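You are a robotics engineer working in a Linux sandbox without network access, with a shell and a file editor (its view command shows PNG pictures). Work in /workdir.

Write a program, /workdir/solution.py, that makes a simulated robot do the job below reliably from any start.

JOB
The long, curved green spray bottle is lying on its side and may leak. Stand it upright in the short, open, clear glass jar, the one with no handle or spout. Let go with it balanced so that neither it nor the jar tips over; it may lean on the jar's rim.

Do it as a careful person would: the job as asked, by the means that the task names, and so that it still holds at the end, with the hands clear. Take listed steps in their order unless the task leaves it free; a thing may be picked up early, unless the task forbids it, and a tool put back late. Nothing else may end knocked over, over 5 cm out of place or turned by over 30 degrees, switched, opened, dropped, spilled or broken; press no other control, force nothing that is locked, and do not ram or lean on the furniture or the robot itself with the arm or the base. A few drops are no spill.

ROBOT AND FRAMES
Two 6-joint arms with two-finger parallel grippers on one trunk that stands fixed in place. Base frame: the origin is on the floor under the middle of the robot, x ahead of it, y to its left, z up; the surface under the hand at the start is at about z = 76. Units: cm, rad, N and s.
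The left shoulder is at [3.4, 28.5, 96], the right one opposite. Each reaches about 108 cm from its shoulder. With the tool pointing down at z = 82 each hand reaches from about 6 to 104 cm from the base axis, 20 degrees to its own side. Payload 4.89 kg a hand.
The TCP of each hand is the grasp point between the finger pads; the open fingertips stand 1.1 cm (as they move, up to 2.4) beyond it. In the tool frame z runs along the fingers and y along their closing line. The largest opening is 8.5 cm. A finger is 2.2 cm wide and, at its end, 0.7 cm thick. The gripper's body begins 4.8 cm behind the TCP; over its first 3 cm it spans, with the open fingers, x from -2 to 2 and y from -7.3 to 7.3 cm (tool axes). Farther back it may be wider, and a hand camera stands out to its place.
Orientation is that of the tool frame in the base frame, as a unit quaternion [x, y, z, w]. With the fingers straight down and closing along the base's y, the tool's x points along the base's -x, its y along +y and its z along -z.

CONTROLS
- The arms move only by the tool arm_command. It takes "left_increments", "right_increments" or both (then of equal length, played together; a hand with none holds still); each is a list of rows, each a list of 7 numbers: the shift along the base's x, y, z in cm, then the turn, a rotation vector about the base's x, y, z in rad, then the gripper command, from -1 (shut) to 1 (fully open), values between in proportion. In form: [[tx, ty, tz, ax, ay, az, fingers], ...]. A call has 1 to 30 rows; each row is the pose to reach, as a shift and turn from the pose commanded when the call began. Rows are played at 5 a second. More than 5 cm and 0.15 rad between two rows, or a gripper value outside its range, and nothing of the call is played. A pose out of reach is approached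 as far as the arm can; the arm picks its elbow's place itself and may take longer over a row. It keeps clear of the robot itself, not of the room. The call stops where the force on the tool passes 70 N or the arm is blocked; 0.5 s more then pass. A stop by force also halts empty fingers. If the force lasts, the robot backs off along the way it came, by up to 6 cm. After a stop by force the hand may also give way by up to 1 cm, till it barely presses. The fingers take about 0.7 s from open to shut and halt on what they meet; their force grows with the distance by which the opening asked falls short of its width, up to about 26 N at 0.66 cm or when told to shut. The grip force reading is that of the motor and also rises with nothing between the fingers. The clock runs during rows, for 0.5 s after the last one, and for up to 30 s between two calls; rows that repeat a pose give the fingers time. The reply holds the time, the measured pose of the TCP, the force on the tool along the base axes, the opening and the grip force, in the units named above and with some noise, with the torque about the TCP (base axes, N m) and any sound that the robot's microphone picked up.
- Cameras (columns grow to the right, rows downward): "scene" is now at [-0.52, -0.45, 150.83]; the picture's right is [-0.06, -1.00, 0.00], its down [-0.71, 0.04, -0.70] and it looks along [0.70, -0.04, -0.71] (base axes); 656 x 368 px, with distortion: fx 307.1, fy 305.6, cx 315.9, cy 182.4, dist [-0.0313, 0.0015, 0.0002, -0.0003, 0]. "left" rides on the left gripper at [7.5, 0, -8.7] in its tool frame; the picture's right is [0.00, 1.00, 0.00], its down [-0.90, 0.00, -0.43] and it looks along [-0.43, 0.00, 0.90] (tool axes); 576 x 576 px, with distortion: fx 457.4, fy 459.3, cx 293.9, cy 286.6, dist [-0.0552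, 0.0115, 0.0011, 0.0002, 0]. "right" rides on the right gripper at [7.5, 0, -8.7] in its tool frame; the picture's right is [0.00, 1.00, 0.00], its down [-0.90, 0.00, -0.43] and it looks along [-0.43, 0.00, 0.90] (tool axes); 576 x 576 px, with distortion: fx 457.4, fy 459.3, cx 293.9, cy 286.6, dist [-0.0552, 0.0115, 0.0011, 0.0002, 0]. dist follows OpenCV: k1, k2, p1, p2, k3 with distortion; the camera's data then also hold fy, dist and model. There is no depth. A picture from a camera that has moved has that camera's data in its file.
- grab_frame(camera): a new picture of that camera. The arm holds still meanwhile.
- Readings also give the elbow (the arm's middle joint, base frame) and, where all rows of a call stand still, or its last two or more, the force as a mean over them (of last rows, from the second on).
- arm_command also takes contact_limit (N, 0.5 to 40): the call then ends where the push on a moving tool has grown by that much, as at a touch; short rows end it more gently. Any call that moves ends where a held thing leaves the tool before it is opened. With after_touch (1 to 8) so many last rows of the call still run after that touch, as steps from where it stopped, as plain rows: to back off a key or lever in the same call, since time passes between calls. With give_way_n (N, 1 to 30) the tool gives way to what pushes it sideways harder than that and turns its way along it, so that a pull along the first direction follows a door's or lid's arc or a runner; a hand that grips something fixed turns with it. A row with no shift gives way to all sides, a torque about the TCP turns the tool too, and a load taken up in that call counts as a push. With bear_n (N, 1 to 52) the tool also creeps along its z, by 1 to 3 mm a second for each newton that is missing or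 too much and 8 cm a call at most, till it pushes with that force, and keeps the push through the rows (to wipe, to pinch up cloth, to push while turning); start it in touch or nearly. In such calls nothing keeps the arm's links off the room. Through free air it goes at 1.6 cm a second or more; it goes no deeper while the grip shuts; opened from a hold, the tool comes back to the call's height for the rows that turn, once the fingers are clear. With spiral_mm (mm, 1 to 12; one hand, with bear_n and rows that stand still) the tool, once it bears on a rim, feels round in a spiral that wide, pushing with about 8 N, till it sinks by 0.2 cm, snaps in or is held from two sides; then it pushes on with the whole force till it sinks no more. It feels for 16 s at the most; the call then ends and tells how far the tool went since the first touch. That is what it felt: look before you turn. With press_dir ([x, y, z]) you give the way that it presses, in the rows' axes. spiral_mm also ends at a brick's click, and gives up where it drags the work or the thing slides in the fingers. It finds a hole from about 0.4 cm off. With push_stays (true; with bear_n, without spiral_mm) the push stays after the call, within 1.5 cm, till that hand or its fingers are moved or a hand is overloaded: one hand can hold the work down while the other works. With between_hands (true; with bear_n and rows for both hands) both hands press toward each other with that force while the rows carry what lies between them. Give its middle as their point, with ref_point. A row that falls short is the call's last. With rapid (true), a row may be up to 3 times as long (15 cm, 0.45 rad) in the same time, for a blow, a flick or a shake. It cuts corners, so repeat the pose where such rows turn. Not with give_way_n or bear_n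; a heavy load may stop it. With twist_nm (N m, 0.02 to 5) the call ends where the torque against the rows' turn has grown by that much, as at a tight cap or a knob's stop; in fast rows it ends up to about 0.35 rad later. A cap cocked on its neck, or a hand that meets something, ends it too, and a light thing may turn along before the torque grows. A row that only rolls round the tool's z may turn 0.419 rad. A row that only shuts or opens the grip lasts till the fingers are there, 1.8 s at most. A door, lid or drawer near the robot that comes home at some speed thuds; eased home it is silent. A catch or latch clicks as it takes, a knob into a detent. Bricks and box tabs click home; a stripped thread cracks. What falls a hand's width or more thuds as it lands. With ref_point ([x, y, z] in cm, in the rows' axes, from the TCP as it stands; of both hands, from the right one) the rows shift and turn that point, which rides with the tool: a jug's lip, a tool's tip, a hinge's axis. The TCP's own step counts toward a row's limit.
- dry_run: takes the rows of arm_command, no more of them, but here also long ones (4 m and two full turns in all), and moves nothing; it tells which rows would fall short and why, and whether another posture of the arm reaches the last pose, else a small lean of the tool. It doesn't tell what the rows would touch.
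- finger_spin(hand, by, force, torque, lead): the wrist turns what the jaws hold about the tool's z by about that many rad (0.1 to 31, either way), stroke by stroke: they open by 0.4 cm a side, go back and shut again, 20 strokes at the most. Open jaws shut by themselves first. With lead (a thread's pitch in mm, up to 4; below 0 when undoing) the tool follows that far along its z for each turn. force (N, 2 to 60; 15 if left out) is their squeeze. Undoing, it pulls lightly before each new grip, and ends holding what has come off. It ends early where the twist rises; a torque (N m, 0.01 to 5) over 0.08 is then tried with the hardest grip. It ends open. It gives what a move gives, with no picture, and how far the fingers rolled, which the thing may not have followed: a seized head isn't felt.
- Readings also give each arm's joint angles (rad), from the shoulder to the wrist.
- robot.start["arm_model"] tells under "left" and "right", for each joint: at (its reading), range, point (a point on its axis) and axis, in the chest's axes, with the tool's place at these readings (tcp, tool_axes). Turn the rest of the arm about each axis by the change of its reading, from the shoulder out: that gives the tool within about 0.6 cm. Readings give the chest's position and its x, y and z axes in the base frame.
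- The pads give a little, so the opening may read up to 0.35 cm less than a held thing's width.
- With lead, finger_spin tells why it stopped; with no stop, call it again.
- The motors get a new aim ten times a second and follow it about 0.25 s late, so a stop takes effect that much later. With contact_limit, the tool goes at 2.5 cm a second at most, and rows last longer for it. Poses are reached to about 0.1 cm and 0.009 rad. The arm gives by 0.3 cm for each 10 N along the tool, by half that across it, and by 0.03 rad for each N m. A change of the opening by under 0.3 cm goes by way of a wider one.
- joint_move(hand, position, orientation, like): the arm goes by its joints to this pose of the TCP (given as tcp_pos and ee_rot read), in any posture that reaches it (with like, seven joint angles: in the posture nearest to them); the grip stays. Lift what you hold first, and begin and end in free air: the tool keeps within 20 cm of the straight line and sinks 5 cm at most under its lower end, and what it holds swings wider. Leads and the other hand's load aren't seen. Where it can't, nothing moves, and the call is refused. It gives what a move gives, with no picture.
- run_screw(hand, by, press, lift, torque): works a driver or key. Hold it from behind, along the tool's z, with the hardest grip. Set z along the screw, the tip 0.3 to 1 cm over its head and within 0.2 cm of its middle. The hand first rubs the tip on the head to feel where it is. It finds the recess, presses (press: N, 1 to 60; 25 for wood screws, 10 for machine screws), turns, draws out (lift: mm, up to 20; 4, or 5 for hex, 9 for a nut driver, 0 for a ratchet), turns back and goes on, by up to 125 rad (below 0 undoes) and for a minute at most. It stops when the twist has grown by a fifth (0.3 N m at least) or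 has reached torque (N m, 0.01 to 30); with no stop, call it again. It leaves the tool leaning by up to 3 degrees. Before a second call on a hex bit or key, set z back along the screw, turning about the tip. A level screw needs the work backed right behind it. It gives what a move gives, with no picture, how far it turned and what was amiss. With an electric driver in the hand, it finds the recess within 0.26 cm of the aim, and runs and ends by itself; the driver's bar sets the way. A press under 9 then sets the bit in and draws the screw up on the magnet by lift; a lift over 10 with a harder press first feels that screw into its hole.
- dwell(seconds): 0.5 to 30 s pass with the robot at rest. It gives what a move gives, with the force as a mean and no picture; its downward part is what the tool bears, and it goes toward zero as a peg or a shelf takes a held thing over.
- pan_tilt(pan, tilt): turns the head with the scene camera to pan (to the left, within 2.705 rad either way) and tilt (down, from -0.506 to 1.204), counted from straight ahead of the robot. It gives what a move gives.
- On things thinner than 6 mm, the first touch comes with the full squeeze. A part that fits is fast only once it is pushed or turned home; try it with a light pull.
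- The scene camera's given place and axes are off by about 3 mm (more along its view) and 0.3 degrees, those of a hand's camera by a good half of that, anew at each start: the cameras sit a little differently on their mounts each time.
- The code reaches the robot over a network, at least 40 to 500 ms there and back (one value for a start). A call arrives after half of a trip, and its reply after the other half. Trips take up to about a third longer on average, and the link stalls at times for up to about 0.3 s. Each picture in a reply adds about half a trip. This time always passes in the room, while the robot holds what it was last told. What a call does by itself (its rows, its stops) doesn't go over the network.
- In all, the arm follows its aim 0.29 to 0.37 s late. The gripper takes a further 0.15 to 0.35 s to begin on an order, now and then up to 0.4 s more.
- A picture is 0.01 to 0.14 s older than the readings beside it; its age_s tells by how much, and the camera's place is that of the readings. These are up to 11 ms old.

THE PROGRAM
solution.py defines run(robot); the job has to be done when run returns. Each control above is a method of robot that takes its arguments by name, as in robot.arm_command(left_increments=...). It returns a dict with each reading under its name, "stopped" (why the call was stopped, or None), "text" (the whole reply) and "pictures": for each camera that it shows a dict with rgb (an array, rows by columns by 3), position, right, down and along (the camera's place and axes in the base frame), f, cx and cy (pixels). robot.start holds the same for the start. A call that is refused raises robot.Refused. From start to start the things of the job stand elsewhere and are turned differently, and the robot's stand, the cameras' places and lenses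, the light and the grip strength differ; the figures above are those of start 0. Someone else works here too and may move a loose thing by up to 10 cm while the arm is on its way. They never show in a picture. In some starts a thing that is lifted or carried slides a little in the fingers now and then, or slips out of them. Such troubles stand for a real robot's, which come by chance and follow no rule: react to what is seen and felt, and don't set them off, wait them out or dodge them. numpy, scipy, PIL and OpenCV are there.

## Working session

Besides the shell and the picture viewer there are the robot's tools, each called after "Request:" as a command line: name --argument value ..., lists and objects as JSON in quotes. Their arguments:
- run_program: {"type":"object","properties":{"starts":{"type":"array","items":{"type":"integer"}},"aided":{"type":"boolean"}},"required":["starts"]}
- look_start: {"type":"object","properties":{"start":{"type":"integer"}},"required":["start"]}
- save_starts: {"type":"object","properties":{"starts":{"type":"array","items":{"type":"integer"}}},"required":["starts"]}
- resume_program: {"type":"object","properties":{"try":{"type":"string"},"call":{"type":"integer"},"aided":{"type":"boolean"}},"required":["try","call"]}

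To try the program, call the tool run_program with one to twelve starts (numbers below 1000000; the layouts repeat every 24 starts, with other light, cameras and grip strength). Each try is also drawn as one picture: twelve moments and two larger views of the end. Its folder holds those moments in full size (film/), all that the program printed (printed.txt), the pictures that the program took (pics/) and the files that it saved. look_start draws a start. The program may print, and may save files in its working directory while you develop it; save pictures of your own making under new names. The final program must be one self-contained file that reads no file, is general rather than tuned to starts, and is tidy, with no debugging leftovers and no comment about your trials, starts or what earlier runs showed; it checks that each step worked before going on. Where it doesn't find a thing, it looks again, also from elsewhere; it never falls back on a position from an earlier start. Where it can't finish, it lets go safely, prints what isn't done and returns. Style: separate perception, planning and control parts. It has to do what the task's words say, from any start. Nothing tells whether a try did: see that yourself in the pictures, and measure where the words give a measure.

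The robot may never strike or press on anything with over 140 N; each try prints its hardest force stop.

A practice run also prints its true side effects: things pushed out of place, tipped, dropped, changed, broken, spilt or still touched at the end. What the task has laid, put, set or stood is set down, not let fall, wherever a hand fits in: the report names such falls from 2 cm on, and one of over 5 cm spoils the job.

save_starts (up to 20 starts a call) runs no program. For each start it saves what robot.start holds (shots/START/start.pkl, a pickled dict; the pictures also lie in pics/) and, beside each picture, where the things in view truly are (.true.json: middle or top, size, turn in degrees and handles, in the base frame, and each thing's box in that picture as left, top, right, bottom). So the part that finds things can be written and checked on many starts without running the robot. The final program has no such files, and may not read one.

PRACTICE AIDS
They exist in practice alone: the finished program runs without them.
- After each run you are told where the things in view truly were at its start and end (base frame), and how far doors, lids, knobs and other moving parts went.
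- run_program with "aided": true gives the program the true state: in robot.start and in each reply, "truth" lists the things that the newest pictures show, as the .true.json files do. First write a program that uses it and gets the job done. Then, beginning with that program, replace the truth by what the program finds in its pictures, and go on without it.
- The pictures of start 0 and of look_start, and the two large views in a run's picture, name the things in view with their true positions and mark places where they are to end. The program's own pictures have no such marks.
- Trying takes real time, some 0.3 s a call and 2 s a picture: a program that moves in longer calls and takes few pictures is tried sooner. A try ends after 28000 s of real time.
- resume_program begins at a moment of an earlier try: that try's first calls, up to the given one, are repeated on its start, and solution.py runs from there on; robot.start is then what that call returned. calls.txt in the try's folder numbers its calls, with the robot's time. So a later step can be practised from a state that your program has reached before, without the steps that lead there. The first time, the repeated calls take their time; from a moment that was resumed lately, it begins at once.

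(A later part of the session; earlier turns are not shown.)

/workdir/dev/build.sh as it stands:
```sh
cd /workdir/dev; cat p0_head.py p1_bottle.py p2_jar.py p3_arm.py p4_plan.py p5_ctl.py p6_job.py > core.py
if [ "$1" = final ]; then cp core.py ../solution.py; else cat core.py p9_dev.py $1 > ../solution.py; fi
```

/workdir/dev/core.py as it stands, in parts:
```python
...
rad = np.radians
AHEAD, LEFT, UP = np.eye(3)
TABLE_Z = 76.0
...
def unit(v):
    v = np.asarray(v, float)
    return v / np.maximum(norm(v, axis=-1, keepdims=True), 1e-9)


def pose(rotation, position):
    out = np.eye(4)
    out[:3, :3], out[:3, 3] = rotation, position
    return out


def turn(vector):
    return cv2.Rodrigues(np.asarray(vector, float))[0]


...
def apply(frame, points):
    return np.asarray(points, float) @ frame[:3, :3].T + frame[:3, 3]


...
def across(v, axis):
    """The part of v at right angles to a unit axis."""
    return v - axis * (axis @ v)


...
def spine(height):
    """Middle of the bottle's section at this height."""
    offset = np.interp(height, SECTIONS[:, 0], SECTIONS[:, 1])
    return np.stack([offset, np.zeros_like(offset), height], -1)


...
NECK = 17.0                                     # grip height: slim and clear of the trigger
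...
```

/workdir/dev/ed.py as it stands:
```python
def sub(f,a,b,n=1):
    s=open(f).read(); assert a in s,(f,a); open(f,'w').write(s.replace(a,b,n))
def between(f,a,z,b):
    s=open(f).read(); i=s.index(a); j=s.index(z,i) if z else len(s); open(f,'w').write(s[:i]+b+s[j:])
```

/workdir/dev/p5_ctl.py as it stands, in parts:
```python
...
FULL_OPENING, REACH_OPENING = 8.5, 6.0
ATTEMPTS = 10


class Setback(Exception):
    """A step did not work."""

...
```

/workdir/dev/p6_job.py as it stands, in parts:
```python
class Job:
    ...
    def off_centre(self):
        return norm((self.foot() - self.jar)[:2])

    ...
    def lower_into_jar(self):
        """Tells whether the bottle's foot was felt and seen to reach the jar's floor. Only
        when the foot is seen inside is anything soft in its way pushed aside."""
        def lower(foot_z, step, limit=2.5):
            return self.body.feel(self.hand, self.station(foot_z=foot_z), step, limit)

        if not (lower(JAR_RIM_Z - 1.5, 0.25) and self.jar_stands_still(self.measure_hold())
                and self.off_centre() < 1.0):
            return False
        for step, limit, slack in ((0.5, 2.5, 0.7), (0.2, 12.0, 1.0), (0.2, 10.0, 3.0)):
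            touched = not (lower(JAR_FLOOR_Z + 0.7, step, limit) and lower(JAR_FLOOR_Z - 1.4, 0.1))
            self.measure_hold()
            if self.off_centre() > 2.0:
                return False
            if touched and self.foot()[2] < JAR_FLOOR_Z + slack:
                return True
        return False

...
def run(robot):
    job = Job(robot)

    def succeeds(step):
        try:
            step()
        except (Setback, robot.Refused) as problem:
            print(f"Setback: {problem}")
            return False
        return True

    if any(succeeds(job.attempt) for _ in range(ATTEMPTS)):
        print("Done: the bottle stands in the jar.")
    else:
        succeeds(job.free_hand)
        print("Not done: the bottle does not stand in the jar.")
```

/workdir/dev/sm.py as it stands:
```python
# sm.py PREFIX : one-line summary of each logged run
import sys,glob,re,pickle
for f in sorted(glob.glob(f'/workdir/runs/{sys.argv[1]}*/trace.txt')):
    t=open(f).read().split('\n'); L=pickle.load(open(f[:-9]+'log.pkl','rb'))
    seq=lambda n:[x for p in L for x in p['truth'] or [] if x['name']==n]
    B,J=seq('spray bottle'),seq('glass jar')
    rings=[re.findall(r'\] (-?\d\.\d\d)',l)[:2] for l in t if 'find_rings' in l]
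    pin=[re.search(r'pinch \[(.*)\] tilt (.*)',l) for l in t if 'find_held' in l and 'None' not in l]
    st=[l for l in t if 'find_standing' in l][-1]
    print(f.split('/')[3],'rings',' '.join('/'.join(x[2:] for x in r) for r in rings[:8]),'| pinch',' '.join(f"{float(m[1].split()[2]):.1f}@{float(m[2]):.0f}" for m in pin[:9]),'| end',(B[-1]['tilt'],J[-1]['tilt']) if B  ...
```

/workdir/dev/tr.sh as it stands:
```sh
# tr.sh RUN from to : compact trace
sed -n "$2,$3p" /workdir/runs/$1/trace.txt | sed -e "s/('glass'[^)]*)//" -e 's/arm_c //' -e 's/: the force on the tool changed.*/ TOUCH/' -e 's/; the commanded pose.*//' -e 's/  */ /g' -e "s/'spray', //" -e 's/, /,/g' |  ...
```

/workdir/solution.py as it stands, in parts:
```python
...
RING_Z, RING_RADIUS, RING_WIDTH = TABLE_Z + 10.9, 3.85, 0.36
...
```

Request:
resume_program --try "012_start20" --call 35 --aided true

```text
start 20: the program ran to its end; ended at 144 s after 27 calls; force stops 0; side effects: none; picture: runs/015_start20/film.png
truly, at the start (base frame, cm): spray bottle middle [48.7, 0.9, 77.8], turned 120.0 degrees; glass jar middle [101.6, -3.9, 81.7], turned 61.0 degrees; spray trigger middle [55.2, -5.7, 77.4], turned to -0.0 degrees (shut 0.0, open 16.0); spinner handle middle [73.5, -14.4, 77.2], turned 100.0 degrees; long spline bit middle [71.8, -32.2, 77.4], turned -102.0 degrees; long spline bit middle [73.3, -32.5, 77.4], turned -102.0 degrees; long hex bit middle [74.8, -32.7, 77.4], turned -102.0 degrees; worn sealing ring middle [74.2, -7.8, 76.9], turned -90.0 degrees; reducer cover middle [74.6, -7.9, 76.6], turned -90.0 degrees; reducer body middle [74.7, 1.2, 78.3], turned -90.0 degrees; twist lid middle [94.4, 12.5, 101.3], turned -60.0 degrees; long hex bit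 middle [76.4, -33.1, 77.4], turned -102.0 degrees; small ratchet middle [79.9, -19.6, 77.1], turned -164.0 degrees; big ratchet middle [81.3, -24.4, 77.8], turned 177.0 degrees; worn diaphragm middle [79.7, 10.1, 76.1], turned -90.0 degrees; blue-striped spanner middle [80.8, 15.1, 76.3], turned -90.0 degrees
truly, at the end (base frame, cm): spray bottle middle [100.7, -4.5, 93.6], turned 86.0 degrees; glass jar middle [101.5, -3.0, 81.9], turned 65.0 degrees; spray trigger middle [100.6, -4.1, 102.8], turned to -0.0 degrees (shut 0.0, open 16.0); twist lid middle [94.4, 12.5, 101.3], turned -60.0 degrees; cloth bag middle [101.7, -9.1, 80.2]; flat screwdriver middle [87.6, -12.0, 77.1], turned 48.0 degrees; valve housing middle [85.7, -3.5, 79.3], turned -90.0 degrees; juice bottle middle [94.4, 12.5, 88.8], turned -60.0 degrees; instruction leaflet middle [105.6, -14.5, 82.0], its own corners [[102.1, -14.3, 76.0], [103.6, -14.4, 76.0], [103.6, -14.4, 88.0], [102.1, -14.3, 88.0]], 2% lying open; champagne glass box lid middle [115.0, -9.7, 99.6], turned to -0.0 degrees (shut 0.0, open 150.0); medium spline bit middle [91.6, -16.2, 76.7], turned 157.0 degrees; tar flake middle [81.8, -10.1, 76.1], turned -90.0 degrees; small ratchet release button middle [85.4, -17.3, 77.5], slid to -0.0 (shut 0.0, open 0.3); sheet of squared paper middle [80.2, -3.4, 76.0], its own corners [[69.9, 13.1, 76.0], [69.9, -19.9, 76.0], [90.5, -19.9, 76.0], [90.5, 13.1, 76.0]], 100% lying open; small socket middle [81.7, -13.1, 76.6], turned 100.0 degrees; bit holder middle [90.2, -19.7, 76.9], turned 157.0 degrees
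truly, parts that move: spray trigger turns from 0 (shut) to 16 (open) degrees: -0 at the start, -0 to -0 on the way, -0 at the end; champagne glass box lid turns from 0 (shut) to 150 (open) degrees: -0 at the start, -0 to -0 on the way, -0 at the end; blender box lid turns from 0 (shut) to 150 (open) degrees: -0 at the start, -0 to -0 on the way, -0 at the end; small ratchet release button slides from 0 (shut) to 3 (open) mm: -0 at the start, -0 to -0 on the way, -0 at the end; small ratchet reverse lever turns from -25 (shut) to 25 (open) degrees: 25 at the start, 25 to 25 on the way, 25 at the end
[100.15  -4.82 104.44] [ 0.1   0.   -1.   -0.02  0.02  0.02]
4 True [-0.26  0.86 -3.89] [ 0.9  -0.6   1.9  -0.12 -0.12 -0.04] [([100.7, -4.6, 98.2], 91.0, 90), ([101.5, -3.9, 81.7], 62.0, 1)]
5 True [-0.38  0.86 -4.74] [ 0.9  -1.5   6.7  -0.11 -0.16 -0.05] [([100.6, -4.6, 97.4], 90.0, 90), ([101.5, -3.8, 81.8], 62.0, 2)]
6 True [-0.34  1.05 -5.82] [ 0.4   1.9   9.1   0.18 -0.1  -0.01] [([100.6, -4.3, 96.3], 95.0, 89), ([101.4, -3.6, 81.9], 62.0, 4)]
7 True [-0.39  1.03 -6.62] [-1.1   3.7  13.4   0.31 -0.03 -0.01] [([100.5, -4.3, 95.5], 94.0, 89), ([101.4, -3.5, 81.9], 62.0, 5)]
8 True [-0.37  0.93 -7.48] [-1.6   4.3  21.    0.59 -0.08  0.07] [([100.6, -4.4, 94.7], 91.0, 90), ([101.5, -3.4, 81.9], 62.0, 5)]
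8.8 True [-0.19  1.01 -8.89] [ 1.5   5.   21.1   1.05 -0.24 -0.03] [([100.8, -4.3, 93.2], 92.0, 90), ([101.3, -3.4, 81.9], 64.0, 5)]
9.4 True [-0.29  0.73 -9.  ] [ 1.7   3.6  26.1   0.87 -0.28 -0.04] [([100.7, -4.6, 93.2], 89.0, 90), ([101.4, -3.5, 81.8], 65.0, 4)]
[([100.7, -4.5, 93.6], 86.0, 91), ([101.5, -3.0, 81.9], 65.0, 5)]
[([100.7, -4.5, 93.6], 86.0, 91), ([101.5, -3.0, 81.9], 65.0, 5)]
```

```bash
cd /workdir/dev && python - <<'E'
from ed import *
sub('p6_job.py',"""        for step, limit, slack in ((0.5, 2.5, 0.7), (0.2, 12.0, 1.0), (0.2, 10.0, 3.0)):
""","""        for step, limit, slack in DESCENTS:
""")
sub('p5_ctl.py',"""ATTEMPTS = 10
""","""ATTEMPTS = 10

# Ever firmer tries to reach the jar's floor: step, force limit, height that may be left.
DESCENTS = ((0.5, 2.5, 0.7), (0.2, 12.0, 1.0), (0.2, 20.0, 1.4), (0.2, 28.0, 2.0))
""")
E
sh build.sh; grep -n "Setback\|>>>" ../runs/014_start8/trace.txt; grep -v "pic\|find_rings" ../runs/014_start8/trace.txt | grep -B5 -A1 "Setback" | sed -e 's/arm_c //' -e 's/  */ /g' | cut -c1-230
```

```text
27:>>> Setback: the right arm was stopped in row 14 (right hand): the held thing left the tool; the commanded pose is now the measured one
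55:>>> Setback: the right arm was stopped in row 9 (right hand): the held thing left the tool; the commanded pose is now the measured one
83:>>> Setback: the right arm was stopped in row 9 (right hand): the held thing left the tool; the commanded pose is now the measured one
111:>>> Setback: the right arm was stopped in row 7 (right hand): the held thing left the tool; the commanded pose is now the measured one
177:>>> Done: the bottle stands in the jar.
 refind_lying_bottle c [42.93 19.8 77.78] z [ 0.01 -1. -0.04] foot [42.25 36.39 78.47] sup [0.98] ERR [-0.07 0. -0.02]
42.3 r 9 [44.04, 18.66, 78.76] F [-0.3, -0.4, -0.1] T [-0.03, -0.02, 0.03] w 3.08 
45.0 r 9 [44.05, 18.71, 91.7] F [-0.1, 1.1, -1.5] T [-0.06, -0.01, -0.02] w 3.08 
47.4 r 7 [43.96, 18.67, 99.2] F [0.3, 0.4, -1.6] T [-0.03, -0.04, 0.02] w 3.08 
50.8 r 18 [56.42, -1.22, 99.27] F [0.5, 1.0, 0.7] T [-0.07, -0.02, 0.02] w 0.01 stopped in row 14 (right hand): the held thing left the tool; the commanded pose is now the measured one heard: thud
>>> Setback: the right arm was stopped in row 14 (right hand): the held thing left the tool; the commanded pose is now the measured one
57.8 r 15 [56.44, -1.16, 99.2] F [0.4, -0.1, 0.4] T [0.01, 0.02, 0.02] w 8.5 
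--
106.0 r 2 [59.15, 7.29, 84.87] F [0.1, 1.1, 0.4] T [0.02, -0.04, -0.03] w 6.0 
109.4 r 12 [59.14, 7.12, 78.86] F [0.7, 0.2, 0.5] T [0.01, 0.0, 0.0] w 6.0 
 refind_lying_bottle c [59.88 8.55 77.75] z [ 0.3 -0.95 -0.04] foot [55.5 24.55 78.46] sup [0.97] ERR [ 0.08 -0.15 -0.05]
113.6 r 9 [59.16, 7.15, 78.89] F [0.8, -0.2, 0.1] T [-0.01, -0.01, -0.03] w 3.08 
117.1 r 9 [59.25, 7.16, 91.89] F [0.3, -0.2, -0.6] T [-0.01, 0.01, 0.03] w 0.0 stopped in row 9 (right hand): the held thing left the tool; the commanded pose is now the measured one heard: thud
>>> Setback: the right arm was stopped in row 9 (right hand): the held thing left the tool; the commanded pose is now the measured one
122.9 r 15 [59.25, 7.16, 91.89] F [0.2, 0.6, -0.2] T [0.0, -0.01, -0.03] w 8.52 
--
170.4 r 1 [59.58, 4.99, 85.04] F [0.2, 0.6, 0.8] T [-0.03, 0.0, 0.0] w 6.01 
174.0 r 13 [59.7, 5.0, 78.77] F [0.3, 0.2, -0.5] T [-0.02, 0.02, 0.01] w 6.01 
 refind_lying_bottle c [60.08 6.52 77.76] z [ 0.48 -0.87 -0.04] foot [52.53 21.3 78.47] sup [0.92] ERR [ 0.18 -0.28 -0.04]
178.2 r 9 [59.7, 4.99, 78.8] F [0.1, -0.6, -1.2] T [-0.01, -0.02, -0.01] w 3.05 
181.8 r 9 [59.55, 5.0, 91.68] F [-0.8, -0.6, 0.5] T [-0.01, 0.0, 0.01] w 0.0 stopped in row 9 (right hand): the held thing left the tool; the commanded pose is now the measured one heard: click, thud
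>>> Setback: the right arm was stopped in row 9 (right hand): the held thing left the tool; the commanded pose is now the measured one
188.6 r 15 [59.55, 5.0, 91.68] F [-0.8, -0.2, -1.1] T [0.02, 0.06, 0.0] w 8.46 
--
236.3 r 1 [56.94, 0.47, 84.89] F [0.3, 0.2, -0.1] T [-0.01, 0.02, 0.05] w 6.0 
239.8 r 13 [57.13, 0.53, 78.97] F [0.2, -1.0, 0.1] T [-0.01, 0.0, 0.01] w 6.0 
 refind_lying_bottle c [55.55 0.29 77.78] z [ 0.75 -0.66 -0.04] foot [42.74 10.85 78.47] sup [0.93] ERR [ 0.15 -0.31 -0.02]
244.2 r 9 [57.13, 0.52, 78.98] F [0.5, 0.4, -0.2] T [0.0, -0.02, -0.03] w 3.08 
246.4 r 9 [57.05, 0.54, 86.49] F [-0.4, -0.3, -1.1] T [0.0, -0.01, 0.01] w 0.0 stopped in row 7 (right hand): the held thing left the tool; the commanded pose is now the measured one
>>> Setback: the right arm was stopped in row 7 (right hand): the held thing left the tool; the commanded pose is now the measured one
253.1 r 15 [57.07, 0.54, 86.47] F [-0.4, -0.7, 0.4] T [0.04, 0.04, -0.01] w 8.48 
```

Request:
run_program --starts '[44,68,92]' --aided true

```text
start 44: the program ran to its end; ended at 155 s after 72 calls; force stops 0; side effects: none; picture: runs/016_start44/film.png
truly, at the start (base frame, cm): spray bottle middle [48.7, 0.9, 77.8], turned 120.0 degrees; glass jar middle [101.6, -3.9, 81.7], turned 61.0 degrees; twist lid middle [94.4, 12.5, 101.3], turned -60.0 degrees; jar lid middle [78.0, 35.0, 76.7], turned -90.0 degrees; spray trigger middle [55.2, -5.7, 77.4], turned to -0.0 degrees (shut 0.0, open 16.0); spinner handle middle [73.5, -14.4, 77.2], turned 100.0 degrees; blue-striped spanner middle [80.8, 15.1, 76.3], turned -90.0 degrees; long spline bit middle [71.8, -32.2, 77.4], turned -102.0 degrees; worn diaphragm middle [79.7, 10.1, 76.1], turned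 -90.0 degrees; long spline bit middle [73.3, -32.5, 77.4], turned -102.0 degrees; juice bottle middle [94.4, 12.5, 88.8], turned -60.0 degrees
truly, at the end (base frame, cm): spray bottle middle [101.6, -5.2, 93.5], turned 100.0 degrees; glass jar middle [101.7, -3.7, 81.8], turned 67.0 degrees; twist lid middle [94.4, 12.5, 101.3], turned -60.0 degrees; spray trigger middle [102.0, -4.8, 102.7], turned to -0.0 degrees (shut 0.0, open 16.0); blender box lid middle [101.5, -27.8, 105.1], turned to -0.0 degrees (shut 0.0, open 150.0); juice bottle middle [94.4, 12.5, 88.8], turned -60.0 degrees; valve housing middle [85.7, -3.5, 79.3], turned -90.0 degrees; worn sealing ring middle [74.2, -7.8, 76.9], turned -90.0 degrees; reducer body middle [74.7, 1.2, 78.3], turned -90.0 degrees; reducer cover middle [74.6, -7.9, 76.6], turned -90.0 degrees; tar flake middle [80.0, -8.8, 76.1], turned -90.0 degrees; small socket middle [81.7, -13.1, 76.6], turned 100.0 degrees; water bottle cap middle [115.2, 16.4, 102.3], turned -90.0 degrees; tar flake middle [81.8, -10.1, 76.1], turned -90.0 degrees; sheet of squared paper middle [80.2, -3.4, 76.0], its own corners [[69.9, 13.1, 76.0], [69.9, -19.9, 76.0], [90.5, -19.9, 76.0], [90.5, 13.1, 76.0]], 100% lying open; small ratchet reverse lever middle [83.8, -17.6, 77.4], turned to 25.0 degrees (shut -25.0, open 25.0)
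truly, parts that move: spray trigger turns from 0 (shut) to 16 (open) degrees: -0 at the start, -0 to -0 on the way, -0 at the end; blender box lid turns from 0 (shut) to 150 (open) degrees: -0 at the start, -0 to -0 on the way, -0 at the end; small ratchet reverse lever turns from -25 (shut) to 25 (open) degrees: 25 at the start, 25 to 25 on the way, 25 at the end; small ratchet release button slides from 0 (shut) to 3 (open) mm: -0 at the start, -0 to -0 on the way, -0 at the end; big ratchet reverse lever turns from -25 (shut) to 25 (open) degrees: 25 at the start, 25 to 25 on the way, 25 at the end; champagne glass box lid turns from 0 (shut) to 150 (open) degrees: -0 at the start, -0 to -0 on the way, -0 at the end
Setback: the right arm was stopped in row 7 (right hand): the held thing left the tool; the commanded pose is now the measured one
Done: the bottle stands in the jar.

start 68: the program ran to its end; ended at 236 s after 114 calls; force stops 0; side effects: none; picture: runs/016_start68/film.png
truly, at the start (base frame, cm): spray bottle middle [48.7, 0.9, 77.8], turned 120.0 degrees; glass jar middle [101.6, -3.9, 81.7], turned 61.0 degrees; jar lid middle [78.0, 35.0, 76.7], turned -90.0 degrees; spray trigger middle [55.2, -5.7, 77.4], turned to -0.0 degrees (shut 0.0, open 16.0); spinner handle middle [73.5, -14.4, 77.2], turned 100.0 degrees; twist lid middle [94.4, 12.5, 101.3], turned -60.0 degrees; worn sealing ring middle [74.2, -7.8, 76.9], turned -90.0 degrees; long spline bit middle [71.8, -32.2, 77.4], turned -102.0 degrees; reducer cover middle [74.6, -7.9, 76.6], turned -90.0 degrees; long spline bit middle [73.3, -32.5, 77.4], turned -102.0 degrees; small ratchet middle [79.9, -19.6, 77.1], turned -164.0 degrees; long hex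 bit middle [74.8, -32.7, 77.4], turned -102.0 degrees; big ratchet middle [81.3, -24.4, 77.8], turned 177.0 degrees; long hex bit middle [76.4, -33.1, 77.4], turned -102.0 degrees; blue-striped spanner middle [80.8, 15.1, 76.3], turned -90.0 degrees; reducer body middle [74.7, 1.2, 78.3], turned -90.0 degrees
truly, at the end (base frame, cm): spray bottle middle [101.3, -5.8, 93.7], turned 90.0 degrees; glass jar middle [101.7, -4.2, 81.8], turned 68.0 degrees; twist lid middle [94.4, 12.5, 101.3], turned -60.0 degrees; spray trigger middle [101.7, -5.4, 102.9], turned to -0.0 degrees (shut 0.0, open 16.0); blender box lid middle [101.5, -28.0, 105.1], turned to -0.0 degrees (shut 0.0, open 150.0); juice bottle middle [94.4, 12.5, 88.8], turned -60.0 degrees; valve housing middle [85.7, -3.5, 79.3], turned -90.0 degrees; worn sealing ring middle [74.2, -7.8, 76.9], turned -90.0 degrees; reducer body middle [74.7, 1.2, 78.3], turned -90.0 degrees; reducer cover middle [74.6, -7.9, 76.6], turned -90.0 degrees; small socket middle [81.7, -13.1, 76.6], turned 100.0 degrees; tar flake middle [80.0, -8.8, 76.1], turned -90.0 degrees; tar flake middle [81.8, -10.1, 76.1], turned -90.0 degrees; sheet of squared paper middle [80.2, -3.4, 76.0], its own corners [[69.9, 13.1, 76.0], [69.9, -19.9, 76.0], [90.5, -19.9, 76.0], [90.5, 13.1, 76.0]], 100% lying open; spinner handle middle [73.5, -14.4, 77.2], turned 100.0 degrees; small ratchet reverse lever middle [83.8, -17.6, 77.4], turned to 25.0 degrees (shut -25.0, open 25.0)
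truly, parts that move: spray trigger turns from 0 (shut) to 16 (open) degrees: -0 at the start, -0 to -0 on the way, -0 at the end; blender box lid turns from 0 (shut) to 150 (open) degrees: -0 at the start, -0 to -0 on the way, -0 at the end; small ratchet reverse lever turns from -25 (shut) to 25 (open) degrees: 25 at the start, 25 to 25 on the way, 25 at the end; small ratchet release button slides from 0 (shut) to 3 (open) mm: -0 at the start, -0 to -0 on the way, -0 at the end; big ratchet reverse lever turns from -25 (shut) to 25 (open) degrees: 25 at the start, 25 to 25 on the way, 25 at the end; champagne glass box lid turns from 0 (shut) to 150 (open) degrees: -0 at the start, -0 to -0 on the way, -0 at the end
Setback: the jar cannot be reached with this hold
Done: the bottle stands in the jar.

start 92: the program ran to its end; ended at 109 s after 50 calls; force stops 0; side effects: none; picture: runs/016_start92/film.png
truly, at the start (base frame, cm): spray bottle middle [48.7, 0.9, 77.8], turned 120.0 degrees; glass jar middle [101.6, -3.9, 81.7], turned 61.0 degrees; long spline bit middle [71.8, -32.2, 77.4], turned -102.0 degrees; long spline bit middle [73.3, -32.5, 77.4], turned -102.0 degrees; long hex bit middle [74.8, -32.7, 77.4], turned -102.0 degrees; long hex bit middle [76.4, -33.1, 77.4], turned -102.0 degrees; long star bit middle [80.1, -33.9, 77.4], turned -102.0 degrees; blender box lid middle [101.5, -27.8, 105.1], turned to -0.0 degrees (shut 0.0, open 150.0); big ratchet middle [81.3, -24.4, 77.8], turned 177.0 degrees; long star bit middle [81.7, -34.2, 77.4], turned -102.0 degrees; spinner handle middle [73.5, -14.4, 77.2], turned 100.0 degrees; bit case middle [80.6, -33.4, 77.0], turned -102.0 degrees; bit case lid middle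 [78.1, -44.8, 77.2], turned to 180.0 degrees (shut 0.0, open 180.0); bit case catch middle [75.6, -50.5, 78.5], turned to -0.0 degrees (shut 0.0, open 25.0); short hex bit middle [83.1, -36.9, 77.4], turned -102.0 degrees; small ratchet middle [79.9, -19.6, 77.1], turned -164.0 degrees
truly, at the end (base frame, cm): spray bottle middle [101.4, -4.8, 93.6], turned 95.0 degrees; glass jar middle [101.7, -3.2, 81.8], turned 66.0 degrees; twist lid middle [94.4, 12.5, 101.3], turned -60.0 degrees; spray trigger middle [101.6, -4.4, 102.8], turned to -0.0 degrees (shut 0.0, open 16.0); blender box lid middle [101.5, -27.8, 105.1], turned to -0.0 degrees (shut 0.0, open 150.0); valve housing middle [85.7, -3.5, 79.3], turned -90.0 degrees; juice bottle middle [94.4, 12.5, 88.8], turned -60.0 degrees; reducer body middle [74.7, 1.2, 78.3], turned -90.0 degrees; worn sealing ring middle [74.2, -7.8, 76.9], turned -90.0 degrees; reducer cover middle [74.6, -7.9, 76.6], turned -90.0 degrees; tar flake middle [80.0, -8.8, 76.1], turned -90.0 degrees; small socket middle [81.7, -13.1, 76.6], turned 100.0 degrees; tar flake middle [81.8, -10.1, 76.1], turned -90.0 degrees; sheet of squared paper middle [80.2, -3.4, 76.0], its own corners [[69.9, 13.1, 76.0], [69.9, -19.9, 76.0], [90.5, -19.9, 76.0], [90.5, 13.1, 76.0]], 100% lying open; spinner handle middle [73.5, -14.4, 77.2], turned 100.0 degrees; small ratchet reverse lever middle [83.8, -17.6, 77.4], turned to 25.0 degrees (shut -25.0, open 25.0)
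truly, parts that move: blender box lid turns from 0 (shut) to 150 (open) degrees: -0 at the start, -0 to -0 on the way, -0 at the end; bit case lid turns from 0 (shut) to 180 (open) degrees: 180 at the start, 180 to 180 on the way, 180 at the end; bit case catch turns from 0 (shut) to 25 (open) degrees: -0 at the start, -0 to -0 on the way, -0 at the end; small ratchet reverse lever turns from -25 (shut) to 25 (open) degrees: 25 at the start, 25 to 25 on the way, 25 at the end; small ratchet release button slides from 0 (shut) to 3 (open) mm: -0 at the start, -0 to -0 on the way, -0 at the end; big ratchet reverse lever turns from -25 (shut) to 25 (open) degrees: 25 at the start, 25 to 25 on the way, 25 at the end; spray trigger turns from 0 (shut) to 16 (open) degrees: -0 at the start, -0 to -0 on the way, -0 at the end; champagne glass box lid turns from 0 (shut) to 150 (open) degrees: -0 at the start, -0 to -0 on the way, -0 at the end
Done: the bottle stands in the jar.
```

```bash
cd /workdir/dev; python sm.py 016; sh tr.sh 016_start68 20 95 | grep -v "^ pic.*right"
```

```text
016_start44 rings 32/12 32/12 32/14 32/21 26/21 26/18 27/18 | pinch 17.9@29 18.0@27 18.0@27 18.1@27 18.1@27 18.1@27 18.1@25 | end (88, 4) z [ 0.03 -0.2 0.98] sup [0.84 0.96]
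016_start68 rings 32/11 33/23 36/22 31/25 32/23 32/23 32/24 33/16 | pinch 17.4@29 17.2@28 17.2@28 17.4@28 17.4@27 17.4@24 17.4@18 17.2@14 16.9@15 | end (88, 3) z [ 0.01 -0.21 0.98] sup [0.68 0.9 ]
016_start92 rings 33/11 31/14 31/22 22/22 22/20 23/21 | pinch 17.3@30 17.0@28 17.1@28 17.2@28 17.3@29 17.2@26 17.3@24 | end (89, 3) z [ 0.01 -0.21 0.98] sup [0.72 0.86]
30.9 r 13 [50.36,0.1,78.83] F [0.2,-0.5,-0.3] T [0.01,0.02,0.0] w 6.01 
 refind_lying_bottle c [48.88 0.59 77.77] z [ 0.51 -0.86 -0.04] foot [40.01 14.61 78.49] sup [0.99] ERR [ 0.18 -0.31 -0.03]
34.5 r 9 [50.34,0.18,78.8] F [0.5,-0.4,-0.5] T [0.0,-0.01,-0.02] w 3.01 
37.0 r 9 [50.47,0.31,91.56] F [0.1,0.3,-1.0] T [-0.02,-0.01,0.01] w 3.01 
39.1 r 7 [50.36,0.03,99.15] F [0.5,1.1,-0.8] T [-0.04,0.0,0.01] w 3.01 
42.2 r 12 [64.75,-8.98,98.94] F [-0.2,1.0,-1.7] T [0.0,-0.06,-0.03] w 2.99 
45.7 r 14 [65.04,-9.1,109.1] F [-1.3,-0.5,-1.4] T [-0.02,0.04,0.01] w 2.99 
51.6 l 26 [84.8,11.74,116.17] F [-0.3,-0.6,-0.3] T [0.0,-0.01,0.0] w 8.52 
 pic6 left [ 77.79 19.79 120.52] ([66.0,-9.7,107.4],84.0,90) 
 find_rings [101.66 -4.06] 0.33 [ 83.26 -22.66] 0.23 [98.86 10.44] 0.13 [91.76 -3.96] 0.12
54.1 r 8 [86.34,-6.6,108.67] F [0.1,0.2,-1.8] T [-0.01,-0.02,0.01] w 2.99 
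 pic7 left [ 77.8 19.81 120.51] ([87.4,-7.2,106.9],84.0,90) 
 find_held_bottle c [ 87.51 -7.44 106.95] z [-0.04 -0.19 0.98] foot [88.09 -4.86 90.55] sup [0.57 0.89] ERR [ 0.11 -0.24 -0.05] pinch [ 1.67 0.38 17.39] tilt 29.4
 find_rings [101.76 -4.06] 0.36 [ 83.16 -22.66] 0.22 [98.86 10.44] 0.13 [ 85.26 -15.46] 0.12
61.1 r 29 [100.52,-5.06,109.72] F [1.3,-0.7,-0.7] T [-0.02,0.0,0.02] w 2.99 
 pic9 left [ 77.77 19.8 120.54] ([101.5,-5.7,108.0],88.0,89) 
 find_held_bottle c [101.59 -5.9 108.2 ] z [ 0. -0.18 0.98] foot [101.46 -3.53 91.76] sup [0.74 0.9 ] ERR [ 0.09 -0.2 0.2 ] pinch [ 1.63 0.31 17.18] tilt 27.9
 find_rings [101.66 -3.96] 0.31 [ 83.26 -22.56] 0.25 [106.86 -19.16] 0.14 [98.96 10.44] 0.13
62.5 r 1 [100.42,-5.24,109.29] F [0.2,-0.1,0.2] T [-0.02,0.09,0.01] w 2.99 
 pic11 left [ 77.77 19.81 120.53] ([101.4,-5.9,107.6],83.0,90) 
 find_held_bottle c [101.51 -6.13 107.77] z [-0.01 -0.16 0.99] foot [101.63 -4.1 91.28] sup [0.73 0.89] ERR [ 0.01 -0.23 0.17] pinch [ 1.67 0.27 17.21] tilt 27.8
 find_rings [101.66 -3.96] 0.32 [ 83.26 -22.46] 0.23 [106.76 -19.16] 0.17 [98.86 10.44] 0.14
68.1 r 22 [100.33,-5.05,103.76] F [1.0,0.0,-2.1] T [0.01,0.01,-0.03] w 2.99 
 pic13 left [ 77.77 19.8 120.54] ([101.4,-5.7,102.1],83.0,90) 
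 find_held_bottle c [101.4 -5.88 102.02] z [-0.01 -0.15 0.99] foot [101.59 -3.95 85.52] sup [0.78 0.89] ERR [ 0. -0.18 -0.08] pinch [ 1.63 0.26 17.44] tilt 28.0
 find_rings [101.76 -4.06] 0.32 [ 83.26 -22.46] 0.23 [ 88.56 -22.96] 0.15 [106.96 -19.06] 0.14
71.2 r 17 [100.45,-5.03,100.56] F [-0.5,0.9,-0.4] T [0.11,0.07,0.03] w 2.99 stopped in row 9 (right hand) TOUCH
 pic15 left [ 77.77 19.8 120.54] ([101.5,-5.7,98.9],90.0,89) 
 find_held_bottle c [101.42 -5.82 98.82] z [ 0. -0.15 0.99] foot [101.29 -3.81 82.33] sup [0.7 0.91] ERR [-0.08 -0.12 -0.08] pinch [ 1.6 0.22 17.44] tilt 27.2
76.3 r 25 [100.4,-5.13,98.22] F [-0.3,2.3,5.3] T [0.33,0.07,0.04] w 2.99 stopped in row 20 (right hand) TOUCH
 pic17 left [ 77.74 19.81 120.56] ([101.5,-5.8,96.6],100.0,87) 
 find_held_bottle c [101.41 -5.9 96.49] z [ 0.04 -0.19 0.98] foot [100.65 -3.29 80.11] sup [0.7 0.94] ERR [-0.09 -0.1 -0.11] pinch [ 1.63 0.28 17.4 ] tilt 23.5
80.3 r 14 [100.33,-5.12,96.73] F [0.3,4.4,22.4] T [0.71,-0.26,0.06] w 3.02 
81.9 r 30 [100.35,-5.07,97.19] F [-0.8,3.0,9.5] T [0.48,0.01,0.03] w 3.02 stopped in row 5 (right hand) TOUCH
 pic19 left [ 77.74 19.81 120.56] ([101.4,-5.7,95.7],100.0,86) 
 find_held_bottle c [101.35 -5.8 95.57] z [ 0.05 -0.2 0.98] foot [100.52 -3.01 79.22] sup [0.63 0.98] ERR [-0.05 -0.1 -0.03] pinch [ 1.61 0.24 17.38] tilt 18.5
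85.0 r 10 [100.33,-5.12,95.76] F [0.8,7.3,17.4] T [1.13,-0.19,0.04] w 3.12 
87.9 r 25 [100.39,-4.9,94.79] F [0.2,3.9,3.2] T [0.5,-0.04,-0.02] w 3.12 stopped in row 12 (right hand) TOUCH
 pic21 left [ 77.76 19.81 120.54] ([101.5,-5.6,93.4],101.0,85) 
 find_held_bottle c [101.38 -5.69 93.33] z [ 0.05 -0.23 0.97] foot [100.43 -2.44 77.07] sup [0.58 0.94] ERR [-0.12 -0.09 -0.07] pinch [ 1.67 0.27 17.24] tilt 14.3
92.1 r 15 [100.47,-5.01,108.94] F [-0.4,-0.7,-1.7] T [0.03,0.02,0.03] w 3.02 
95.1 r 12 [65.98,-8.85,108.62] F [0.0,0.2,-0.8] T [0.0,0.01,0.02] w 3.02 
96.3 l 2 [84.81,11.76,116.09] F [-0.5,-0.3,0.1] T [-0.01,-0.05,-0.02] w 8.52 
 pic23 left [ 77.81 19.81 120.44] ([67.1,-9.5,107.3],105.0,85) 
 find_rings [101.86 -4.46] 0.32 [ 83.36 -22.66] 0.24 [91.96 -9.06] 0.13 [98.96 10.44] 0.13
98.5 r 7 [86.22,-6.96,109.17] F [-0.2,-0.4,-0.9] T [-0.04,-0.02,-0.02] w 3.02 
 pic24 left [ 77.82 19.83 120.46] ([87.4,-7.7,108.0],80.0,90) 
 find_held_bottle c [ 87.51 -7.92 108.19] z [-0.04 -0.14 0.99] foot [87.99 -6.21 91.67] sup [0.56 0.89] ERR [ 0.11 -0.22 0.19] pinch [ 1.61 0.53 16.93] tilt 15.0
 find_rings [101.86 -4.46] 0.33 [ 83.36 -22.66] 0.16 [ 99.96 -17.36] 0.13 [98.96 10.34] 0.13
>>> Setback: the jar cannot be reached with this hold
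100.0 r 1 [86.22,-6.98,109.15] F [0.6,-0.2,-1.0] T [0.03,0.01,-0.01] w 3.02 
102.2 r 8 [64.46,-9.47,109.25] F [-0.7,-0.5,-0.4] T [0.03,0.0,0.01] w 3.02 
106.3 r 17 [64.56,-9.26,98.95] F [0.2,-0.3,-1.2] T [0.01,-0.05,0.01] w 3.02 
109.4 r 12 [49.94,0.26,99.0] F [0.1,-0.1,-1.0] T [-0.08,-0.06,0.01] w 3.02 
111.3 r 6 [50.07,0.1,92.28] F [0.2,0.3,-1.9] T [-0.08,-0.01,0.0] w 3.02 
118.0 r 30 [50.1,0.11,79.27] F [0.4,0.8,-1.0] T [-0.11,-0.03,-0.01] w 3.02 
124.6 r 15 [50.11,0.1,79.18] F [-0.2,0.6,0.2] T [-0.03,0.01,0.02] w 8.52 
127.1 r 9 [49.36,-3.2,86.36] F [-0.5,-0.1,-1.1] T [-0.04,0.0,0.01] w 8.52 
129.2 r 7 [47.95,-9.43,104.78] F [0.9,-0.5,-1.0] T [-0.01,0.04,0.01] w 8.52 
135.1 l 26 [41.93,56.05,118.12] F [0.0,0.5,-0.2] T [-0.01,-0.03,-0.03] w 8.52 
139.8 r 20 [41.89,-56.02,118.4] F [0.3,-0.3,-0.7] T [-0.03,0.0,-0.03] w 8.52 
144.9 l 22 [75.9,14.5,115.54] F [0.8,0.2,-0.3] T [-0.03,0.0,0.0] w 8.52 
 pic26 left [ 68.03 19.93 122.01] ([49.1,0.9,77.8],120.0,3) 
150.1 r 22 [75.86,-14.37,115.5] F [0.6,0.3,-0.2] T [0.01,-0.01,-0.04] w 8.52 
 find_rings [101.92 -4.32] 0.27 [114.72 16.32] 0.10
```

```bash
cd /workdir/dev && python - <<'E'
from ed import *
sub('p6_job.py',"if self.off_centre() > 2.0:","if self.off_centre() > RING_RADIUS:")
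sub('p6_job.py',"""        succeeds(job.free_hand)
        print("Not done: the bottle does not stand in the jar.")""","""        print("Not done: the bottle does not stand in the jar.")
        if not any(succeeds(job.free_hand) for _ in range(3)):
            print("Not done: the hand is not clear of the bottle.")""")
E
cut -c1-250 ../runs/011_start9/printed.txt | head -40; tail -25 ../runs/011_start9/solution.py; for r in 008_start9 012_start20 014_start7 014_start44 016_start44; do echo $r; grep -h "left the tool" ../runs/$r/trace.txt | grep -v ">>>" | sed -e 's/arm_c //' -e 's/  */ /g' -e 's/(right hand).*one//' | cut -c1-200; done
```

```text
(34.7, np.float64(78.75), 8.51, 0.0, [([64.1, 19.5, 77.8], -68.0, 3)])
(38.7, np.float64(78.76), 3.04, 37.8, [([64.2, 19.7, 77.8], -66.0, 3)])
True (40.1, np.float64(80.76), 3.04, 37.7, [([64.1, 19.7, 79.9], -66.0, 3)])
False (42.3, np.float64(82.68), 0.0, 32.3, [([63.9, 20.4, 77.8], -60.0, 3)])
    def sh(o, views, tool, *a):
        if o is None: return None
        H = inv(o.pose) @ tool
        return sb(o) + f" pinch {apply(H, [0, 0, 1])} tilt {np.degrees(np.arcsin(-H[2, 2])):.1f}"
    wrap('find_lying_bottle', sb); wrap('find_held_bottle', sh)
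    for n in ('find_standing_bottle', 'refind_lying_bottle'):
        if n in G: wrap(n, sb)
    wrap('find_rings', lambda o, *a: ' '.join(f'{r.centre[:2]} {r.score:.2f}' for r in o))
    try:
        _run(spy)
    finally:
        pickle.dump(spy.log, open('log.pkl', 'wb'))

def _run(robot):
    st = pickle.load(open('/workdir/shots/9/start.pkl','rb')) if 'arm_model' not in robot.start else robot.start
    robot.start = {**st, **robot.start}
    b = Body(robot)
    T0 = b.tool('right')
    def tr():
        b.look('right'); return b.readings['time'], b.tool('right')[2,3].round(2), b.width('right'), b.readings['right_finger_force'], [(t['centre'], t['yaw'], t['tilt']) for t in (robot.T['spray bottle'],)]
    print(tr())
    b.grip('right', 0.0, 6); print(tr())
    for k in range(1, 8):
        ok = b.play('right', straight_path(b.tool('right'), shifted(T0, 2*k*UP), 1.0)); print(ok, tr())
        if not ok: break
008_start9
40.9 r 9 [62.74, 20.25, 88.67] F [0.4, 0.0, -1.4] T [-0.08, 0.06, 0.01] w 0.01 stopped in row 9 
105.7 r 9 [62.97, 21.4, 86.48] F [0.2, 0.2, 0.2] T [0.01, 0.02, 0.01] w 0.01 stopped in row 7 
172.3 r 9 [62.97, 21.54, 91.73] F [-0.2, -0.4, 0.5] T [0.01, 0.01, -0.02] w 0.0 stopped in row 9 
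012_start20
304.3 r 9 [50.48, 0.17, 91.92] F [1.2, 0.1, 0.0] T [-0.02, 0.01, 0.0] w 0.0 stopped in row 9  heard: thud
379.5 r 9 [57.6, 5.27, 87.01] F [-0.2, 0.6, 0.4] T [0.04, -0.02, 0.0] w 0.0 stopped in row 8 
014_start7
40.0 r 7 [58.69, -9.6, 99.08] F [-0.6, 0.3, -0.7] T [0.04, 0.02, -0.01] w 0.0 stopped in row 7  heard: thud
93.7 r 9 [63.05, -17.02, 88.23] F [0.1, -0.6, 0.1] T [-0.02, 0.0, -0.04] w 0.0 stopped in row 9 
014_start44
36.0 r 9 [50.39, 0.26, 86.94] F [-0.5, -1.0, -0.6] T [-0.01, 0.04, -0.04] w 0.0 stopped in row 8 
016_start44
39.0 r 7 [50.24, 0.31, 99.25] F [0.6, 0.1, 0.3] T [-0.01, 0.03, -0.01] w 0.0 stopped in row 7  heard: thud
```

```bash
cd /workdir/dev && cat > e4.py <<'E'

def grasp_pose(bottle, tilt, twist):
    footward = turn(twist * UP) @ unit(bottle[:3, :3] @ (spine(NECK - 1.5) - spine(NECK + 1.5)))
    down = unit(across(-UP, footward))
    along = np.cos(tilt) * down + np.sin(tilt) * footward
    x_axis = unit(across(footward, along))
    neck = apply(bottle, spine(NECK))
    lowest_z = TABLE_Z - 0.1 + 2.4 * abs(along[2]) + 1.1 * abs(x_axis[2])
    depth = max(0.4, (lowest_z - neck[2]) / abs(along[2]))
    return pose(np.c_[x_axis, np.cross(along, x_axis), along], neck - depth * along)
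GRASP_TILTS = rad([10, 16, 22, 28, 34])
E
sh build.sh e4.py
```

```text
(no output)
```

Request:
run_program --starts '[7,8,9]' --aided true

```text
start 7: the program ran to its end; ended at 378 s after 152 calls; force stops 0; side effects: none; picture: runs/017_start7/film.png
truly, at the start (base frame, cm): spray bottle middle [57.7, -8.5, 77.8], turned 108.0 degrees; glass jar middle [100.4, -4.2, 81.6], turned -90.0 degrees; jar lid middle [83.0, 30.0, 76.7], turned -90.0 degrees; spray trigger middle [62.8, -16.3, 77.4], turned to -0.0 degrees (shut 0.0, open 16.0)
truly, at the end (base frame, cm): spray bottle middle [100.2, -3.7, 93.0], turned -68.0 degrees; glass jar middle [100.4, -4.2, 81.6], turned -90.0 degrees; twist lid middle [99.4, 7.5, 101.3], turned -60.0 degrees; spray trigger middle [100.7, -5.2, 102.1], turned to -0.0 degrees (shut 0.0, open 16.0); reducer body middle [79.7, -3.8, 78.3], turned -90.0 degrees; worn sealing ring middle [79.2, -12.8, 76.9], turned -90.0 degrees; reducer cover middle [79.6, -12.9, 76.6], turned -90.0 degrees; sheet of squared paper middle [85.2, -8.4, 76.0], its own corners [[74.9, 8.1, 76.0], [74.9, -24.9, 76.0], [95.5, -24.9, 76.0], [95.5, 8.1, 76.0]], 100% lying open; valve housing middle [90.7, -8.5, 79.3], turned -90.0 degrees; spinner handle middle [78.5, -19.4, 77.2], turned 100.0 degrees; worn diaphragm middle [84.7, 5.1, 76.1], turned -90.0 degrees; juice bottle middle [99.4, 7.5, 88.8], turned -60.0 degrees; tar flake middle [86.8, -15.1, 76.1], turned -90.0 degrees; nut middle [90.5, 2.5, 76.4], turned -90.0 degrees; small socket middle [86.7, -18.1, 76.6], turned 100.0 degrees; diaphragm plate middle [90.5, 2.5, 76.1], turned -90.0 degrees
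truly, parts that move: spray trigger turns from 0 (shut) to 16 (open) degrees: -0 at the start, -0 to -0 on the way, -0 at the end; blender box lid turns from 0 (shut) to 150 (open) degrees: -0 at the start, -0 to -0 on the way, -0 at the end; small ratchet reverse lever turns from -25 (shut) to 25 (open) degrees: 25 at the start, 25 to 25 on the way, 25 at the end; small ratchet release button slides from 0 (shut) to 3 (open) mm: -0 at the start, -0 to -0 on the way, -0 at the end; champagne glass box lid turns from 0 (shut) to 150 (open) degrees: -0 at the start, -0 to -0 on the way, -0 at the end
Setback: the right arm was stopped in row 8 (right hand): the held thing left the tool; the commanded pose is now the measured one
Setback: the right arm was stopped in row 8 (right hand): the held thing left the tool; the commanded pose is now the measured one
Setback: the right arm was stopped in row 9 (right hand): the held thing left the tool; the commanded pose is now the measured one
Setback: the right arm was stopped in row 3 (right hand): the held thing left the tool; the commanded pose is now the measured one
Setback: the right arm was stopped in row 9 (right hand): the held thing left the tool; the commanded pose is now the measured one
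Done: the bottle stands in the jar.

start 8: the program ran to its end; ended at 105 s after 42 calls; force stops 0; side effects: none; picture: runs/017_start8/film.png
truly, at the start (base frame, cm): spray bottle middle [43.0, 19.8, 77.8], turned 91.0 degrees; glass jar middle [95.4, -4.2, 81.6], turned -90.0 degrees; spinner handle middle [73.5, -19.4, 77.2], turned 100.0 degrees; washing tray middle [74.0, 56.0, 80.5], turned -88.0 degrees; worn sealing ring middle [74.2, -12.8, 76.9], turned -90.0 degrees; reducer cover middle [74.6, -12.9, 76.6], turned -90.0 degrees; reducer body middle [74.7, -3.8, 78.3], turned -90.0 degrees; jar lid middle [78.0, 30.0, 76.7], turned -90.0 degrees; small ratchet middle [79.9, -24.6, 77.1], turned -164.0 degrees; long spline bit middle [71.8, -37.2, 77.4], turned -102.0 degrees; big ratchet middle [81.3, -29.4, 77.8], turned 177.0 degrees; small socket middle [81.7, -18.1, 76.6], turned 100.0 degrees; long spline bit middle [73.3, -37.5, 77.4], turned -102.0 degrees; long hex bit middle [74.8, -37.7, 77.4], turned -102.0 degrees; sheet of squared paper middle [80.2, -8.4, 76.0], its own corners [[69.9, 8.1, 76.0], [69.9, -24.9, 76.0], [90.5, -24.9, 76.0], [90.5, 8.1, 76.0]], 100% lying open; small ratchet reverse lever middle [83.8, -22.6, 77.4], turned to 25.0 degrees (shut -25.0, open 25.0)
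truly, at the end (base frame, cm): spray bottle middle [95.4, -4.0, 92.8], turned -146.0 degrees; glass jar middle [95.4, -4.2, 81.6], turned -90.0 degrees; twist lid middle [94.4, 7.5, 101.3], turned -60.0 degrees; spray trigger middle [95.4, -1.6, 101.7], turned to -0.0 degrees (shut 0.0, open 16.0); reducer body middle [74.7, -3.8, 78.3], turned -90.0 degrees; worn sealing ring middle [74.2, -12.8, 76.9], turned -90.0 degrees; reducer cover middle [74.6, -12.9, 76.6], turned -90.0 degrees; valve housing middle [85.7, -8.5, 79.3], turned -90.0 degrees; sheet of squared paper middle [80.2, -8.4, 76.0], its own corners [[69.9, 8.1, 76.0], [69.9, -24.9, 76.0], [90.5, -24.9, 76.0], [90.5, 8.1, 76.0]], 100% lying open; spinner handle middle [73.5, -19.4, 77.2], turned 100.0 degrees; small socket middle [81.7, -18.1, 76.6], turned 100.0 degrees; juice bottle middle [94.4, 7.5, 88.8], turned -60.0 degrees; worn diaphragm middle [79.7, 5.1, 76.1], turned -90.0 degrees; nut middle [85.5, 2.5, 76.4], turned -90.0 degrees; diaphragm plate middle [85.5, 2.5, 76.1], turned -90.0 degrees; small ratchet reverse lever middle [83.8, -22.6, 77.4], turned to 25.0 degrees (shut -25.0, open 25.0)
truly, parts that move: small ratchet reverse lever turns from -25 (shut) to 25 (open) degrees: 25 at the start, 25 to 25 on the way, 25 at the end; blender box lid turns from 0 (shut) to 150 (open) degrees: -0 at the start, -0 to -0 on the way, -0 at the end; small ratchet release button slides from 0 (shut) to 3 (open) mm: -0 at the start, -0 to -0 on the way, -0 at the end; spray trigger turns from 0 (shut) to 16 (open) degrees: -0 at the start, -0 to -0 on the way, -0 at the end; champagne glass box lid turns from 0 (shut) to 150 (open) degrees: -0 at the start, -0 to -0 on the way, -0 at the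 end
Done: the bottle stands in the jar.

start 9: the program ran to its end; ended at 205 s after 80 calls; force stops 0; side effects: none; picture: runs/017_start9/film.png
truly, at the start (base frame, cm): spray bottle middle [64.1, 19.5, 77.8], turned -68.0 degrees; glass jar middle [100.4, -4.2, 81.6], turned -90.0 degrees; spray trigger middle [58.6, 27.0, 77.4], turned to -0.0 degrees (shut 0.0, open 16.0); spinner handle middle [78.5, -19.4, 77.2], turned 100.0 degrees
truly, at the end (base frame, cm): spray bottle middle [61.5, 18.4, 77.8], turned -73.0 degrees; glass jar middle [100.4, -4.2, 81.6], turned -90.0 degrees; spray trigger middle [56.6, 26.3, 77.4], turned to -0.0 degrees (shut 0.0, open 16.0); jar lid middle [83.0, 30.0, 76.7], turned -90.0 degrees; twist lid middle [99.4, 7.5, 101.3], turned -60.0 degrees; blue-striped spanner middle [85.8, 10.1, 76.3], turned -90.0 degrees; worn diaphragm middle [84.7, 5.1, 76.1], turned -90.0 degrees; reducer body middle [79.7, -3.8, 78.3], turned -90.0 degrees; nut middle [90.5, 2.5, 76.4], turned -90.0 degrees; diaphragm plate middle [90.5, 2.5, 76.1], turned -90.0 degrees; juice bottle middle [99.4, 7.5, 88.8], turned -60.0 degrees; washing tray middle [79.0, 56.0, 80.5], turned -88.0 degrees; sheet of squared paper middle [85.2, -8.4, 76.0], its own corners [[74.9, 8.1, 76.0], [74.9, -24.9, 76.0], [95.5, -24.9, 76.0], [95.5, 8.1, 76.0]], 100% lying open; worn sealing ring middle [79.2, -12.8, 76.9], turned -90.0 degrees; reducer cover middle [79.6, -12.9, 76.6], turned -90.0 degrees; new sealing ring middle [100.2, 27.5, 76.5], turned -90.0 degrees
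truly, parts that move: spray trigger turns from 0 (shut) to 16 (open) degrees: -0 at the start, -0 to -0 on the way, -0 at the end; blender box lid turns from 0 (shut) to 150 (open) degrees: -0 at the start, -0 to -0 on the way, -0 at the end; small ratchet reverse lever turns from -25 (shut) to 25 (open) degrees: 25 at the start, 25 to 25 on the way, 25 at the end; small ratchet release button slides from 0 (shut) to 3 (open) mm: -0 at the start, -0 to -0 on the way, -0 at the end
Setback: the right arm was stopped in row 9 (right hand): the held thing left the tool; the commanded pose is now the measured one
Setback: the left arm was stopped in row 9 (left hand): the held thing left the tool; the commanded pose is now the measured one
Setback: the jar cannot be reached with this hold
Setback: the right arm has no clear way
Setback: the jar was not found
Setback: the jar was not found
Setback: the jar was not found
Setback: the jar was not found
Setback: the jar was not found
Setback: the jar was not found
Not done: the bottle does not stand in the jar.
```

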